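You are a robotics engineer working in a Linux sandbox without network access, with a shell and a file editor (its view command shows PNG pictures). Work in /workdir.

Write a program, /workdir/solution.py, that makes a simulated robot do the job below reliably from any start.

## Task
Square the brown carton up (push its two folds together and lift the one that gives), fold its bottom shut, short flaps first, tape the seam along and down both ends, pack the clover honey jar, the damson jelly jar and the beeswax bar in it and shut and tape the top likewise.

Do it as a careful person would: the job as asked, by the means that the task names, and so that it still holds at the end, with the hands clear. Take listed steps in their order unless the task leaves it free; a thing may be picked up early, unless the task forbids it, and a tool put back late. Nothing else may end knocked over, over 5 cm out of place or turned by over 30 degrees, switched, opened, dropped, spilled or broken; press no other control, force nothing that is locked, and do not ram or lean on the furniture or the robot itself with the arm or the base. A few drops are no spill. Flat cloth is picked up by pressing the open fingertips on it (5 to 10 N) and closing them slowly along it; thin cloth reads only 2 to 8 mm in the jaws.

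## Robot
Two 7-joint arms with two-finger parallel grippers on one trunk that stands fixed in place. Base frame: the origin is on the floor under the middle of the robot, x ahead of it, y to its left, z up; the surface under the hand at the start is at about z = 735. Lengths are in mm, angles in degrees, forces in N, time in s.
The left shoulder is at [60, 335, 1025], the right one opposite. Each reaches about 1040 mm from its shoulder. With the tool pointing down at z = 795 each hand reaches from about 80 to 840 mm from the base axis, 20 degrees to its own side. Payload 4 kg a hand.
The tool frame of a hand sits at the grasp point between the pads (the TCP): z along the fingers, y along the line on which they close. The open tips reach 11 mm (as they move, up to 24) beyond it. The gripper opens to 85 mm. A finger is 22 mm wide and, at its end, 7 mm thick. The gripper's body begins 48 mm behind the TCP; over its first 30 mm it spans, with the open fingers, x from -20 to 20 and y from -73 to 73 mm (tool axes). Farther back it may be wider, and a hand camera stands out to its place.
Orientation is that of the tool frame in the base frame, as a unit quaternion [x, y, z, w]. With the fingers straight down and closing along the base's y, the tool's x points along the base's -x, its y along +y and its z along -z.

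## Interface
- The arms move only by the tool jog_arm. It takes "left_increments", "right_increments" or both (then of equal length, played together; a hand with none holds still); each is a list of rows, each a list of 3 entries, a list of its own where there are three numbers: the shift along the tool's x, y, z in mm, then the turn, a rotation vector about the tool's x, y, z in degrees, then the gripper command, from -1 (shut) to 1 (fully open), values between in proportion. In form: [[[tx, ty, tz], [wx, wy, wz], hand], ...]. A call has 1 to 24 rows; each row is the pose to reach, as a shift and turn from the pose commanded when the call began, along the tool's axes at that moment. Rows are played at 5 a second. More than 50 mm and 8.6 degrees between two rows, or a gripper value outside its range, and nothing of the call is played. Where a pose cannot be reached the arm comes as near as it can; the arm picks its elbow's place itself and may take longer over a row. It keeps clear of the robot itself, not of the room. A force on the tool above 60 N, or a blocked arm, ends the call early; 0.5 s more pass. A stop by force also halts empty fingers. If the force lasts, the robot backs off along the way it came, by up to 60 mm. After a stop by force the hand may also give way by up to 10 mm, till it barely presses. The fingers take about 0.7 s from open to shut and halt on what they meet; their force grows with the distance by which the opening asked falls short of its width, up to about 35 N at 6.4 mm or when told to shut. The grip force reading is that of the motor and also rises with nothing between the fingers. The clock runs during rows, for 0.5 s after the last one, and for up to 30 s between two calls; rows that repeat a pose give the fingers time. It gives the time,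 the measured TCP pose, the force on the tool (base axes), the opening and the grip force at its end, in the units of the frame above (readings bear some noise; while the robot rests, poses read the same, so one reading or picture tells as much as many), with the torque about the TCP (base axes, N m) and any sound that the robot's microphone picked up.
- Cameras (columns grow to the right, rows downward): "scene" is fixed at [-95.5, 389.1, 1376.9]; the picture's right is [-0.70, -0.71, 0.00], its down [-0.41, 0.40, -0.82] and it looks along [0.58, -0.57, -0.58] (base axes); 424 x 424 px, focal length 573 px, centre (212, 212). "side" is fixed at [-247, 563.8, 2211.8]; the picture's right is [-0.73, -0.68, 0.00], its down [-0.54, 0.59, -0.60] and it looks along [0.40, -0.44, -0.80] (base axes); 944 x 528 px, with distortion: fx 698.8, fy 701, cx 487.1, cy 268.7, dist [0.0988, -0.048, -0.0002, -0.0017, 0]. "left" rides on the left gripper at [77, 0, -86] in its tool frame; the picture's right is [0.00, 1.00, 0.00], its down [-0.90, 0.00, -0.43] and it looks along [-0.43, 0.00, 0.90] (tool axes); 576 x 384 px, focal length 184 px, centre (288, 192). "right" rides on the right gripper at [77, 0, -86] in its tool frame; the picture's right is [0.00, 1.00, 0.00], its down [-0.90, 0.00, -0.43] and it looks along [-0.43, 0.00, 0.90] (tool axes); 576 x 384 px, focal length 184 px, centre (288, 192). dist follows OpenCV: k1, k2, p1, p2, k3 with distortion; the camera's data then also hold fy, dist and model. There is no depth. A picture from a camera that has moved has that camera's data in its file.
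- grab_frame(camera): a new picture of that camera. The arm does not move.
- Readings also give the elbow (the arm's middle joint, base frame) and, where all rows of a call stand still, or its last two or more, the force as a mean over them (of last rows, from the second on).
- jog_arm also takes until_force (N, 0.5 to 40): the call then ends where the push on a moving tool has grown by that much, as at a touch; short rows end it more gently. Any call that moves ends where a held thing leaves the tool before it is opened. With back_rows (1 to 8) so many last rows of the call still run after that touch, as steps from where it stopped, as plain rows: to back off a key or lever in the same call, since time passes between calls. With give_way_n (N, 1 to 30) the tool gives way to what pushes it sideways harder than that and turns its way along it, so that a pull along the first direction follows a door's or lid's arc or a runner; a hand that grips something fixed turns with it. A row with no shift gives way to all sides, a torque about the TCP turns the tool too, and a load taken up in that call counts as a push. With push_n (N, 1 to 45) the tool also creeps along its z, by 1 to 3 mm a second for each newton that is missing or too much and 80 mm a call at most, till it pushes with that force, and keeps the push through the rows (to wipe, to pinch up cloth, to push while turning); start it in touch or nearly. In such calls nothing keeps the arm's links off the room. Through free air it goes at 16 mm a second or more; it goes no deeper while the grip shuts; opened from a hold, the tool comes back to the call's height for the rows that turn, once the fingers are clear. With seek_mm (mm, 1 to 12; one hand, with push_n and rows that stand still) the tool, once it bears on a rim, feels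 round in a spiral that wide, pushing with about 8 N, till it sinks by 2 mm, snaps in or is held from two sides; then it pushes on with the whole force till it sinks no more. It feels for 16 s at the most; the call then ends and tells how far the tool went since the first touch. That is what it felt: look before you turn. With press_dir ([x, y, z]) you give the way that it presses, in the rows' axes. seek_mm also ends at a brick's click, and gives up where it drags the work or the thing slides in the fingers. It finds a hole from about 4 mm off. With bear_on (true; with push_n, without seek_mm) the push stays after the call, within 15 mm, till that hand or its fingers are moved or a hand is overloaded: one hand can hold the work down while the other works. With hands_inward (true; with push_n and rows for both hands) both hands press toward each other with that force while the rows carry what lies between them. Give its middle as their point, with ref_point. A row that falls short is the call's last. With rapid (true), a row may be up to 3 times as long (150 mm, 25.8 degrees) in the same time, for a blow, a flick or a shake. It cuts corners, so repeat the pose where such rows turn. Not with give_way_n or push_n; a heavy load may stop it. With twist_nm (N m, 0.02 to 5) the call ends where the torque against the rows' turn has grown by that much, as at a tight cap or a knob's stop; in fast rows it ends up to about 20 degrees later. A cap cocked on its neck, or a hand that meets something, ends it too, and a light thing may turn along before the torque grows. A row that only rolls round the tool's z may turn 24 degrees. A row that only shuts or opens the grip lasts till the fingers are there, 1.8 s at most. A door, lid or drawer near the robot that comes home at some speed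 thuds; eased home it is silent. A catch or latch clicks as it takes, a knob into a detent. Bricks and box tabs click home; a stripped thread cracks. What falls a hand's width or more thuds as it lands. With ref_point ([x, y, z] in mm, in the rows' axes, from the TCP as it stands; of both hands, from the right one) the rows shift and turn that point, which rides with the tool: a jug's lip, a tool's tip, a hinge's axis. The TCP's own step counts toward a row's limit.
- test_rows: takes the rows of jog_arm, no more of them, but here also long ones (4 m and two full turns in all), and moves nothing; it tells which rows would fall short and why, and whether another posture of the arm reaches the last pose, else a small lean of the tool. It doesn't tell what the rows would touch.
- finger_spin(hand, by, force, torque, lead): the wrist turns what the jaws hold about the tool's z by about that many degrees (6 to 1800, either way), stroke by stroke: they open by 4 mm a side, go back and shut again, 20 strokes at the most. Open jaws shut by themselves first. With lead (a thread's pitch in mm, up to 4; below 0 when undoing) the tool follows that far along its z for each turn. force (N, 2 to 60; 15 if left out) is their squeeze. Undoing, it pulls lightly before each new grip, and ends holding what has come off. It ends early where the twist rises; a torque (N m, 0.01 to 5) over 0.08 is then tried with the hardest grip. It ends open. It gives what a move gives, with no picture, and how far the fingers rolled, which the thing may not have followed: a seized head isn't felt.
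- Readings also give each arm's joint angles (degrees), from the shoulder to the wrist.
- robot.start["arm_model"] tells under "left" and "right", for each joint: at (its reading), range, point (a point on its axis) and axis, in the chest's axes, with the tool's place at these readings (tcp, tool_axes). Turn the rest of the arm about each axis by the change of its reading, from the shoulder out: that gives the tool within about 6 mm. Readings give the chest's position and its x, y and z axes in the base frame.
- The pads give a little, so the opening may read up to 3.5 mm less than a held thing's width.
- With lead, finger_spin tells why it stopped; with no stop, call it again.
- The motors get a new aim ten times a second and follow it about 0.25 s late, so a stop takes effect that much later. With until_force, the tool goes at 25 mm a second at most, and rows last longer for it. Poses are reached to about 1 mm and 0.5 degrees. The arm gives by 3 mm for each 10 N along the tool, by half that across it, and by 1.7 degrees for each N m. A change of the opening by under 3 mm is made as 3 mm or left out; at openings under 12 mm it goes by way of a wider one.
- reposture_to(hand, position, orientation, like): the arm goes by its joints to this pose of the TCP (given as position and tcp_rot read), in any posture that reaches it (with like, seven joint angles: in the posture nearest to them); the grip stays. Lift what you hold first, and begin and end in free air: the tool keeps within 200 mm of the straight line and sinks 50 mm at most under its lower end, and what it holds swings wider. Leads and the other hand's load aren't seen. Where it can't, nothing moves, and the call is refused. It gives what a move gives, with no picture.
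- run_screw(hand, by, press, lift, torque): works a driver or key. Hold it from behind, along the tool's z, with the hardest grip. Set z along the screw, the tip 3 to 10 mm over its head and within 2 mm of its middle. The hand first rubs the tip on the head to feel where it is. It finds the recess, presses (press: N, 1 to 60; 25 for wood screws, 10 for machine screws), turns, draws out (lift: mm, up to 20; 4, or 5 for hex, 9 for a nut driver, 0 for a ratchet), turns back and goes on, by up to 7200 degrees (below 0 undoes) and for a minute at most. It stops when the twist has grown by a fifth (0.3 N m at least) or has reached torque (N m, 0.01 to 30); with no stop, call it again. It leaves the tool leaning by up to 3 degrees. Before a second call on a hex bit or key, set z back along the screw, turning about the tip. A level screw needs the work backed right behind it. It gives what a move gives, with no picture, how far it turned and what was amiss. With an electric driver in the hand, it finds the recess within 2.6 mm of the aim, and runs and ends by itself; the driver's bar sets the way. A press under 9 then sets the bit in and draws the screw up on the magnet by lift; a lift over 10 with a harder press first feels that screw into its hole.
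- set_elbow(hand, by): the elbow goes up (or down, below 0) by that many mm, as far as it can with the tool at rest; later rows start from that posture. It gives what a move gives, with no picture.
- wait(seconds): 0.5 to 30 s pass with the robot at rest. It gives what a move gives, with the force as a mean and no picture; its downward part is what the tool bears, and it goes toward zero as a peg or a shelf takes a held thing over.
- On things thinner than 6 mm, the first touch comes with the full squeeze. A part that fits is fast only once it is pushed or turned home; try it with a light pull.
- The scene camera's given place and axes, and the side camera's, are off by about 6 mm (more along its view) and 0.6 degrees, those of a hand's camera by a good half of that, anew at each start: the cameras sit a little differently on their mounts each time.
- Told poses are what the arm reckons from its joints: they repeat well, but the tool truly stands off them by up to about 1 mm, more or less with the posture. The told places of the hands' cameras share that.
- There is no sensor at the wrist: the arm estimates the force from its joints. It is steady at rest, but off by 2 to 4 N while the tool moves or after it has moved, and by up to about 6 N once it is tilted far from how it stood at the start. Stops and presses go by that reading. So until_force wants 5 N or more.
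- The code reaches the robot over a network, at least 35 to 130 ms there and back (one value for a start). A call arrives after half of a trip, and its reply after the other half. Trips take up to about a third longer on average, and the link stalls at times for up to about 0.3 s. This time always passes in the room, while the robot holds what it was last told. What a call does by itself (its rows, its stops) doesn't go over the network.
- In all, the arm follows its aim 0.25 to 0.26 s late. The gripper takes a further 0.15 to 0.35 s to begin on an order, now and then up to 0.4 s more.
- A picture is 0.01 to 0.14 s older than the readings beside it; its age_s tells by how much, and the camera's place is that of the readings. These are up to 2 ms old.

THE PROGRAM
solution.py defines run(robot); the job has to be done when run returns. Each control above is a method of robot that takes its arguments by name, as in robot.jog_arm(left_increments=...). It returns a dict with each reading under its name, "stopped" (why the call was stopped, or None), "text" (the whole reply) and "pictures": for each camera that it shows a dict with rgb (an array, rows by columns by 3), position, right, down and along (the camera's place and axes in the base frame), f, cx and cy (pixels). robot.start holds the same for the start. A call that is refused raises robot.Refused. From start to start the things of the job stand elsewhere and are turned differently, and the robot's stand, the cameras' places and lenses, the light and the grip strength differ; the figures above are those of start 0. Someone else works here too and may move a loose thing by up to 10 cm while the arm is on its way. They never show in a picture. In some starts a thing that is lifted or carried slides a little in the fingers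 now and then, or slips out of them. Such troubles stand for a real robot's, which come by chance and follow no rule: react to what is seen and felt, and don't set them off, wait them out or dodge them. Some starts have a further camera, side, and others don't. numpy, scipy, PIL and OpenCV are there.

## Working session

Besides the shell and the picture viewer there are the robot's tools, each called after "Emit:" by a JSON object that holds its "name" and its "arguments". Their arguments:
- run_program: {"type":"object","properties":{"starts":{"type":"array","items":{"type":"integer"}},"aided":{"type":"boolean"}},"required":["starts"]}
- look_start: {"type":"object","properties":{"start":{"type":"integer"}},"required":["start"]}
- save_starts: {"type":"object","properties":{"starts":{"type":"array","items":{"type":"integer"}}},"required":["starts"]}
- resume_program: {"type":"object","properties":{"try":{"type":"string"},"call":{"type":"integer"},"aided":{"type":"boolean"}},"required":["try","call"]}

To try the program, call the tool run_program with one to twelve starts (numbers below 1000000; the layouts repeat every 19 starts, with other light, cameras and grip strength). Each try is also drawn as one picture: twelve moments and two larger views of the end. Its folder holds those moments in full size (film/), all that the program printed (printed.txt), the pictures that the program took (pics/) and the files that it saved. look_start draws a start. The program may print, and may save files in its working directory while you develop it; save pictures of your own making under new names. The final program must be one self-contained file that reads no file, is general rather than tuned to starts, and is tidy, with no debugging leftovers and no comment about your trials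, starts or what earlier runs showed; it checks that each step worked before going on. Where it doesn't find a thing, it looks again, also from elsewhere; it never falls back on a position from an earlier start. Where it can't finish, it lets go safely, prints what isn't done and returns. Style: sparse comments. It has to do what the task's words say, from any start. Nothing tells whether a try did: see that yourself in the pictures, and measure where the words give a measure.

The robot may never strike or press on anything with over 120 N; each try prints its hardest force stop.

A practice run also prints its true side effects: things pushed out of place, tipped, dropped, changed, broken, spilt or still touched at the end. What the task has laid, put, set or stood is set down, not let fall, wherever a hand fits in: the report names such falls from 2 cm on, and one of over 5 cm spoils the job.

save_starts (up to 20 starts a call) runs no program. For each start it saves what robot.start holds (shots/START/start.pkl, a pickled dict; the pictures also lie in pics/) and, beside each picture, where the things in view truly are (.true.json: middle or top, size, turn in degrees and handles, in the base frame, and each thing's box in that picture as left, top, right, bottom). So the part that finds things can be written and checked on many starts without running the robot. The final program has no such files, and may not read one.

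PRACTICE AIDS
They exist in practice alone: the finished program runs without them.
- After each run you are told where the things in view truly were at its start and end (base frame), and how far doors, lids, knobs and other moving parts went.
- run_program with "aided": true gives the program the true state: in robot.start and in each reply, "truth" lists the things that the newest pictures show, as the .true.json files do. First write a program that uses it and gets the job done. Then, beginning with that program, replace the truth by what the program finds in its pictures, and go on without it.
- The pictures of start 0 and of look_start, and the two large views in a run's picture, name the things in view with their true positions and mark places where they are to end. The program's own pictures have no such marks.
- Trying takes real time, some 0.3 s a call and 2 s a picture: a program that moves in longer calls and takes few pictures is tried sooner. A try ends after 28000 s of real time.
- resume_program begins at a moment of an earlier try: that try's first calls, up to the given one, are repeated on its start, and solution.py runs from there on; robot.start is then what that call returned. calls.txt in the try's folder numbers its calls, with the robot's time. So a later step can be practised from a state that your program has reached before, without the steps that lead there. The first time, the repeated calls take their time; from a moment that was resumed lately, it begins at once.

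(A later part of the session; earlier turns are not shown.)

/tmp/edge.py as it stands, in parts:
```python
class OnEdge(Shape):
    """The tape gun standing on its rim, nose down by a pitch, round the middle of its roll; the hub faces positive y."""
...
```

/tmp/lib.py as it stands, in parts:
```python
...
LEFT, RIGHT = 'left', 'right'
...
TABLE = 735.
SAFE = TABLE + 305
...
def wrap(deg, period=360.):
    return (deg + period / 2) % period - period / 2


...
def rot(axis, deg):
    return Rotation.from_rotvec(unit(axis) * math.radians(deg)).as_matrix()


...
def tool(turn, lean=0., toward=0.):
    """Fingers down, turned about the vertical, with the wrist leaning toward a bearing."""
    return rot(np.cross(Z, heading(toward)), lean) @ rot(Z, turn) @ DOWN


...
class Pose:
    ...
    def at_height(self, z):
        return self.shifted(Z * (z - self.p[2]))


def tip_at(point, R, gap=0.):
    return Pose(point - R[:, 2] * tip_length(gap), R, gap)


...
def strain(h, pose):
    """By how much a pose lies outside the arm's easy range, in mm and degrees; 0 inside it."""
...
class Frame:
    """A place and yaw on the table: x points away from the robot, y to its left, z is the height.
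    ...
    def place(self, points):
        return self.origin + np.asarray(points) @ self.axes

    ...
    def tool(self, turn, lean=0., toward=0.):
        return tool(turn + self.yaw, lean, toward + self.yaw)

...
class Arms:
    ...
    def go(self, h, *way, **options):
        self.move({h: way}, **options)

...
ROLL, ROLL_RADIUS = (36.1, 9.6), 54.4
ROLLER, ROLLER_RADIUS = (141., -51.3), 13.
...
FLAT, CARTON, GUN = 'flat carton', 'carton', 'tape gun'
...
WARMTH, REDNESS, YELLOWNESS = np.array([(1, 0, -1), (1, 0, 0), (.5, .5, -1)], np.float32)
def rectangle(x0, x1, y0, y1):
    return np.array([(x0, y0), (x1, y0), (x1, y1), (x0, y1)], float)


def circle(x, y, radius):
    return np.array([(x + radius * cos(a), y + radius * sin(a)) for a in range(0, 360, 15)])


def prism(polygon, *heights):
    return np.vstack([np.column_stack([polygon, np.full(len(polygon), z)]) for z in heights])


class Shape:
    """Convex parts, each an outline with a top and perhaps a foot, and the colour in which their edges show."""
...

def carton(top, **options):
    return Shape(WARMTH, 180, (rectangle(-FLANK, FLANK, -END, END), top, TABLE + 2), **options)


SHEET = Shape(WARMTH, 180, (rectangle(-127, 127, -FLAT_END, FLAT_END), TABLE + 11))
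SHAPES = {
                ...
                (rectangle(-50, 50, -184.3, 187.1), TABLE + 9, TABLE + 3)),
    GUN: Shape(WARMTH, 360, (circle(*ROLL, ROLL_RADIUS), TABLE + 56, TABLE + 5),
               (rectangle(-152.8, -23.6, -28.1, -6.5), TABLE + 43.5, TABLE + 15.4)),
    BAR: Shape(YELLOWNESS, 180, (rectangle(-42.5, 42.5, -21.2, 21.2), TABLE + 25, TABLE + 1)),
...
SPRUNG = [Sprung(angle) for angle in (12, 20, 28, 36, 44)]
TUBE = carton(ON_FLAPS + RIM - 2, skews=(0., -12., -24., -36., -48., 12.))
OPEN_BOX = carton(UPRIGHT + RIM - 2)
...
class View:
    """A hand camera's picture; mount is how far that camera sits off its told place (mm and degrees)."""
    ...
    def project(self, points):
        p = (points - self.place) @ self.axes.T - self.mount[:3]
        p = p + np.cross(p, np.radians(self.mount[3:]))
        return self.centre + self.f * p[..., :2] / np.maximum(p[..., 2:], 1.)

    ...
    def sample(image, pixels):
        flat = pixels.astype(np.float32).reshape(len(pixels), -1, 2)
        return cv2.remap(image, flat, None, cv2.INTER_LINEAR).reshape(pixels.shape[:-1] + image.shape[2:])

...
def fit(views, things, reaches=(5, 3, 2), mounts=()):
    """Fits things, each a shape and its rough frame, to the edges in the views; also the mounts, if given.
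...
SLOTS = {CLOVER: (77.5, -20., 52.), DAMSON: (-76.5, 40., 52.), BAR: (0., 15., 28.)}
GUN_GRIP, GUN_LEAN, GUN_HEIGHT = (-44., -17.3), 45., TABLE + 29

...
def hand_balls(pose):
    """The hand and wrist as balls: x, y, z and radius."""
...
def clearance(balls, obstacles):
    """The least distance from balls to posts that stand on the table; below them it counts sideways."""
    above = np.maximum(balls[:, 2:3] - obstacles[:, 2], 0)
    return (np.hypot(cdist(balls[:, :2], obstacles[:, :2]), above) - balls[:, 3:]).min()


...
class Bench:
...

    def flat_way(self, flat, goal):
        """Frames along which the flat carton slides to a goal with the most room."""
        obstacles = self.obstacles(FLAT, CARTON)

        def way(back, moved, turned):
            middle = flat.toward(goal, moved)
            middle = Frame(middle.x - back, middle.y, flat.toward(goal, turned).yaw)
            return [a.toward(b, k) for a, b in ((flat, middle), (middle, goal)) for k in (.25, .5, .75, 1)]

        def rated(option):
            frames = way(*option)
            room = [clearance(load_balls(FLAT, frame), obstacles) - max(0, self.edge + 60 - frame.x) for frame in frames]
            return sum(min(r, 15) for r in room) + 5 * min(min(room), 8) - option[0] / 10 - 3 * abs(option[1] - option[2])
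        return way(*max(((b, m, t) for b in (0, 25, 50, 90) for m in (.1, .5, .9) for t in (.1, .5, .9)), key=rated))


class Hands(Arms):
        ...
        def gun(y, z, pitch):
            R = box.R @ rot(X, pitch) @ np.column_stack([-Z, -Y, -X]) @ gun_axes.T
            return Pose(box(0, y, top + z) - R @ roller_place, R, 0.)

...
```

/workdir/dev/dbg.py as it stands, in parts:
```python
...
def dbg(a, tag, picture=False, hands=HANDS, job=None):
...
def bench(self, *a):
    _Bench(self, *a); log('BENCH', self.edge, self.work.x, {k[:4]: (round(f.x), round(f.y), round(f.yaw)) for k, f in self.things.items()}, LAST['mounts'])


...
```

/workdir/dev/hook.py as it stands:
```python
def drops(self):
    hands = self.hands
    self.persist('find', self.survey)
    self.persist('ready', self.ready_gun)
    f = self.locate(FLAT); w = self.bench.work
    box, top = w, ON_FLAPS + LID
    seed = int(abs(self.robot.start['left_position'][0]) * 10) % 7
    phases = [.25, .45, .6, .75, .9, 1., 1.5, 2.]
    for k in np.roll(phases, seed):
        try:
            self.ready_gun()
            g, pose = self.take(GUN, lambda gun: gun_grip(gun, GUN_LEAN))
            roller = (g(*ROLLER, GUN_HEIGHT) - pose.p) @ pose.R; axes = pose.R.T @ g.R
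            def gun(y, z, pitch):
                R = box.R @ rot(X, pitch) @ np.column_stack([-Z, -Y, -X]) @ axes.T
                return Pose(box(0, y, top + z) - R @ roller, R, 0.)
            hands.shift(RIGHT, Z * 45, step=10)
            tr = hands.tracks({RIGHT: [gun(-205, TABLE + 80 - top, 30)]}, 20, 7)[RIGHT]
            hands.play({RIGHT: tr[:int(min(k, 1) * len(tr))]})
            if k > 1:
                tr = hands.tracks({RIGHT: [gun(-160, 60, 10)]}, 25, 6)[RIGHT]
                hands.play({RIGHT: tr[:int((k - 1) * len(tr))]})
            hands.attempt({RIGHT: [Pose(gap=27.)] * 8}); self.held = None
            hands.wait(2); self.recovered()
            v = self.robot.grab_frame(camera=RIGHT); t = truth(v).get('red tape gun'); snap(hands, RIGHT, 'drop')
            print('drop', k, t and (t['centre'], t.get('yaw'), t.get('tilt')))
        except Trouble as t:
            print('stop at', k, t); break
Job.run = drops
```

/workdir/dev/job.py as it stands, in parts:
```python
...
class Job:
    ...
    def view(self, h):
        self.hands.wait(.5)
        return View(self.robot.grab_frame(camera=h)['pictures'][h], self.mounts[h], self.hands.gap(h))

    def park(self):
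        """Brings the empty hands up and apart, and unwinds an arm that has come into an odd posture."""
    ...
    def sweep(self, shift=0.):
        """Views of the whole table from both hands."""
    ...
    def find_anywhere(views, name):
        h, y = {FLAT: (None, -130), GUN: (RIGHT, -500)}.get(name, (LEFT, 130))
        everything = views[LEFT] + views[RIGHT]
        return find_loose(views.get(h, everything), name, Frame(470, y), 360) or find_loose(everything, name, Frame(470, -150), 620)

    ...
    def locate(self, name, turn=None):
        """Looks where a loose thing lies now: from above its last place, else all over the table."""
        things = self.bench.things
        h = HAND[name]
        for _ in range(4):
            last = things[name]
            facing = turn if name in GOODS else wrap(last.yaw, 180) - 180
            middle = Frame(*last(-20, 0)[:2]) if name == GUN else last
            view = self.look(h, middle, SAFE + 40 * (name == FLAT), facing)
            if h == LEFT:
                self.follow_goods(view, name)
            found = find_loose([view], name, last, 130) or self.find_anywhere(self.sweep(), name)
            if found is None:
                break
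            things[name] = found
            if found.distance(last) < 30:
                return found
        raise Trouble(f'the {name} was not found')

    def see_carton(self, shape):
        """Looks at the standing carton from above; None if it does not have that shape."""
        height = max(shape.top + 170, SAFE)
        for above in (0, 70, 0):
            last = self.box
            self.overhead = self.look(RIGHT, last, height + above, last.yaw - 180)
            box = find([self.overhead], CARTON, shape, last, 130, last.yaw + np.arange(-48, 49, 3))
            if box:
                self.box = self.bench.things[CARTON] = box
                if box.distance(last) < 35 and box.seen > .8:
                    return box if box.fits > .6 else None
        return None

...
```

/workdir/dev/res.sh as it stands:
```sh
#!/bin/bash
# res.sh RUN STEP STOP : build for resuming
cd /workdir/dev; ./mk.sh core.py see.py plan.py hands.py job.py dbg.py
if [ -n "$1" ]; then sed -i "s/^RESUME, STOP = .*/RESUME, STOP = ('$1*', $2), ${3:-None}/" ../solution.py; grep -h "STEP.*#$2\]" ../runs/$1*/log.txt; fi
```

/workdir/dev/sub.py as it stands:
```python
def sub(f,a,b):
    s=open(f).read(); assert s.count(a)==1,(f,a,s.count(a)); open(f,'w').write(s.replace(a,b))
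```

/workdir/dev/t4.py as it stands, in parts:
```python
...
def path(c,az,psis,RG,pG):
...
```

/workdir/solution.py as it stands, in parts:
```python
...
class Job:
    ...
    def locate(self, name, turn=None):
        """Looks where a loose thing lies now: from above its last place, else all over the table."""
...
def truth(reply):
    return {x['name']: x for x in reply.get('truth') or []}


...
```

```bash
cd /workdir; ls runs | tail -20; for s in 27 38 33 35 30; do echo == $s; cat runs/061_start$s/printed.txt | tail -12; done
```

```text
057_start3
058_start27
058_start28
058_start29
058_start30
058_start31
058_start32
058_start33
058_start34
058_start35
058_start36
058_start37
058_start38
059_start28
060_start29
061_start27
061_start30
061_start33
061_start35
061_start38
== 27
drop 0.25 ([564.0, -630.0, 764.0], 33.0, 0)
drop 0.45 ([575.0, -598.0, 764.0], 69.0, 0)
drop 0.6 ([648.0, -609.0, 764.0], 59.0, 0)
drop 0.75 ([545.0, -468.0, 822.0], 111.0, 90)
stop at 0.9 the tape gun was not found
real 432
== 38
drop 1.0 ([526.0, -425.0, 822.0], 130.0, 90)
stop at 1.5 the tape gun was not found
real 235
== 33
drop 0.75 ([551.0, -584.0, 784.0], 135.0, 90)
stop at 0.9 the tape gun was not found
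real 193
== 35
drop 0.25 ([516.0, -613.0, 764.0], 55.0, 0)
drop 0.45 ([550.0, -595.0, 764.0], 68.0, 0)
drop 0.6 ([625.0, -599.0, 764.0], 98.0, 0)
drop 0.75 ([571.0, -574.0, 784.0], 103.0, 90)
stop at 0.9 the tape gun was not found
real 507
== 30
drop 1.5 ([353.0, -334.0, 787.0], 179.0, 90)
stop at 2.0 the tape gun was not found
real 186
```

```bash
cd /workdir/dev; cp -r /workdir/dev /workdir/dev_bak_061 2>/dev/null; cat > /tmp/p.py <<'EOF'
import sys; sys.path.insert(0,'/workdir/dev')
from sub import sub
sub('see.py', """def carton(top, **options):""", '''class OnEdge(Shape):
    """The tape gun standing on its roll, nose down by a pitch; the origin is under the hub, which faces positive y."""

    def __init__(self, pitch):
        super().__init__(WARMTH, 360, (circle(0, 0, ROLL_RADIUS), TABLE + 2 * ROLL_RADIUS))

        def stood(outline, *depths):
            return (prism(outline, *depths) - (*ROLL, 0)) @ (rot(Y, pitch) @ rot(X, -90)).T + Z * (TABLE + ROLL_RADIUS)
        self.parts = [stood(circle(*ROLL, ROLL_RADIUS), -24, 27), stood(HANDLE, -13.6, 14.5),
                      stood(circle(*ROLLER, ROLLER_RADIUS), -24, 27)]
        self.red = stood([(x, -17) for x in range(-145, -30, 16)], 0)
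        self.warm = stood([*circle(*ROLL, 42)[::4], ROLLER], 0)


def carton(top, **options):''')
sub('see.py', """SHEET = Shape(""", """HANDLE = rectangle(-152.8, -23.6, -28.1, -6.5)
SHEET = Shape(""")
sub('see.py', """(circle(*ROLL, ROLL_RADIUS), TABLE + 56, TABLE + 5),
               (rectangle(-152.8, -23.6, -28.1, -6.5), TABLE + 43.5, TABLE + 15.4)),""",
"""(circle(*ROLL, ROLL_RADIUS), TABLE + 56, TABLE + 5), (HANDLE, TABLE + 43.5, TABLE + 15.4)),""")
sub('see.py', """TUBE = carton(""", """ON_EDGE = [OnEdge(48.5), OnEdge(-20.)]
TUBE = carton(""")
s=open('see.py').read()
s+='''

def find_gun_on_edge(views, near, reach):
    """Where a red handle and a warm roll show the tape gun standing on edge, or None."""
    offsets = np.arange(-reach, reach + 1, 10.)
    grid = np.stack(np.broadcast_arrays(near.x + offsets[:, None], near.y + offsets, 0), axis=-1).reshape(-1, 1, 3)

    def masks(test):
        return [cv2.GaussianBlur(np.float32(test(*cv2.split(view.rgb))) * view.clear, (0, 0), 2) for view in views]
    red = masks(lambda r, g, b: r - g > 25 + 2 * np.maximum(g - b, 0))
    warm = masks(lambda r, g, b: (r - b > 25) & (g > b))

    def shown(masks, points):
        pixels = [view.project(grid + points) for view in views]
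        seen = sum(view.sample(view.clear, p) for view, p in zip(views, pixels))
        return (sum(map(View.sample, masks, pixels)) / (seen + .5)).mean(axis=1)

    def likeliest(shape, yaw):
        turned = Frame(0, 0, yaw)
        scores = shown(red, turned.place(shape.red)) * shown(warm, turned.place(shape.warm))
        return scores.max(), (shape, Frame(*grid[scores.argmax(), 0, :2], yaw))
    _, thing = max((likeliest(shape, yaw) for shape in ON_EDGE for yaw in range(0, 360, 8)), key=lambda option: option[0])
    frame, = fit(views, [thing], (6, 4, 2))
    return frame if frame.fits > .66 else None
'''
open('see.py','w').write(s)
sub('plan.py', """    def flat_way(self, flat, goal):""", '''    def toppling(self, gun):
        """Poses of closed fingers that tip the gun from its edge back onto its plate."""
        obstacles = self.obstacles(GUN)

        def room(way):
            return min(min(clearance(hand_balls(pose), obstacles), 20) - strain(RIGHT, pose) for pose in way)
        return max(([tip_at(gun(0, y, TABLE + z), gun.tool(turn, lean, 90)) for y, z in TOPPLING]
                    for lean in (15, 0, -15) for turn in (-90, 0, 90, 180)), key=room)

    def flat_way(self, flat, goal):''')
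sub('plan.py', """GUN_GRIP, GUN_LEAN""", """TOPPLING = (58, 250), (58, 89), (38, 89), (10, 102), (-20, 106), (-50, 102), (-20, 250)
GUN_GRIP, GUN_LEAN""")
sub('job.py', """or self.find_anywhere(self.sweep(), name)
            if found is None:""", """or self.search_table(name)
            if found is None:""")
sub('job.py', """    def see_carton(self, shape):""", '''    def search_table(self, name):
        """Looks all over the table for a thing; a gun that has fallen on its edge is laid flat."""
        views = self.sweep()
        found = self.find_anywhere(views, name)
        if found is None and name == GUN:
            standing = find_gun_on_edge(views[RIGHT], Frame(500, -520), 280)
            self.hands.dbg(f'edge {standing and (standing.x, standing.y, standing.yaw, standing.fits)}', False, [])
            if standing:
                above, *way = self.bench.toppling(standing)
                self.park()
                self.hands.go(RIGHT, above.at_height(SAFE + 20), above)
                self.hands.go(RIGHT, *way, step=12)
                self.hands.dbg('toppled', False, [RIGHT])
                found = self.find_anywhere(self.sweep(), name)
        return found

    def see_carton(self, shape):''')
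EOF
python /tmp/p.py; ./res.sh; cat core.py see.py plan.py hands.py > /tmp/lib.py
cat > y6.py <<'EOF'
import sys,pickle,glob,time; sys.path.insert(0,'/tmp')
exec(open('/tmp/lib.py').read())
def load(f):
    D=pickle.load(open(f,'rb')); return View(D['pic'],D['mount'],D['gap']), {x['name']:x for x in D['truth']}.get('red tape gun')
cases=[]
for s in (27,38,33,35,30):
    fs=sorted(glob.glob(f'/workdir/runs/061_start{s}/d*_right.pkl')); cases.append((s,fs[-3:]))
cases.append(('58_33',[f'/workdir/runs/058_start33/d0{n}_right.pkl' for n in (34,36,38)]))
for s in (27,30,35): cases.append((f'flat{s}',[f'/workdir/runs/061_start{s}/d00{n}_right.pkl' for n in (2,4,6)]))
for s,fs in cases:
    V=[load(f) for f in fs]; t=next((x for _,x in V if x),None); t0=time.time()
    r=find_gun_on_edge([v for v,_ in V],Frame(500,-520),280)
    print(s,t['centre'],t['yaw'],r and '%.0f %.0f %.0f fits %.2f'%(r.x,r.y,wrap(r.yaw),r.fits),'%.1fs'%(time.time()-t0))
EOF
python y6.py; sed -n 95,125p hands.py | head -0; grep -n "def leave_ends" -A6 hands.py
```

```text
27 [545.0, -468.0, 822.0] 111.0 540 -451 111 fits 0.75 1.2s
38 [526.0, -425.0, 822.0] 130.0 514 -412 130 fits 0.82 1.2s
33 [551.0, -584.0, 784.0] 135.0 527 -557 136 fits 0.84 1.1s
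35 [571.0, -574.0, 784.0] 103.0 567 -540 103 fits 0.79 1.0s
30 [353.0, -334.0, 787.0] 179.0 316 -331 178 fits 0.73 1.1s
58_33 [725.0, -532.0, 784.0] 163.0 692 -520 163 fits 0.84 1.0s
flat27 [568.0, -547.0, 764.0] 5.0 None 1.1s
flat30 [494.0, -613.0, 764.0] 5.0 None 1.1s
flat35 [464.0, -550.0, 764.0] 22.0 None 1.2s
108:    def leave_ends(self, box, height, lean=48):
109-        self.both(clasp, (box, height + 15, 80, -35, 60, lean), (box, SAFE - 15, 72, -45, 60, min(lean, 40)), step=25)
110-
111-    def turn_over(self, box, low, goal, high):
112-        """Takes the stiff carton between the hands and turns it a quarter."""
113-        self.reach_ends(box, low)
114-        self.both(clasp, *[(box, low, roll, -22, 60, 48) for roll in (48, 24, 0)], step=20)
```

```bash
cd /workdir/dev; sed -i 's/phases = \[.*\]/phases = [.75, .9, 1., 1.5, .8]/' hook.py; sed -i 's/for k in np.roll(phases, seed):/for k in list(np.roll(phases, seed))[:3]:/' hook.py
python - <<'EOF'
s=open('hook.py').read()
s=s.replace("""            print('drop', k, t and (t['centre'], t.get('yaw'), t.get('tilt')))
""","""            print('drop', k, t and (t['centre'], t.get('yaw'), t.get('tilt')))
            self.locate(GUN)
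            v = self.robot.grab_frame(camera=RIGHT); t = truth(v).get('red tape gun')
            print('  then', t and (t['centre'], t.get('yaw'), t.get('tilt')))
""")
open('hook.py','w').write(s)
EOF
./res.sh; cat hook.py >> ../solution.py
```

```text
(no output)
```

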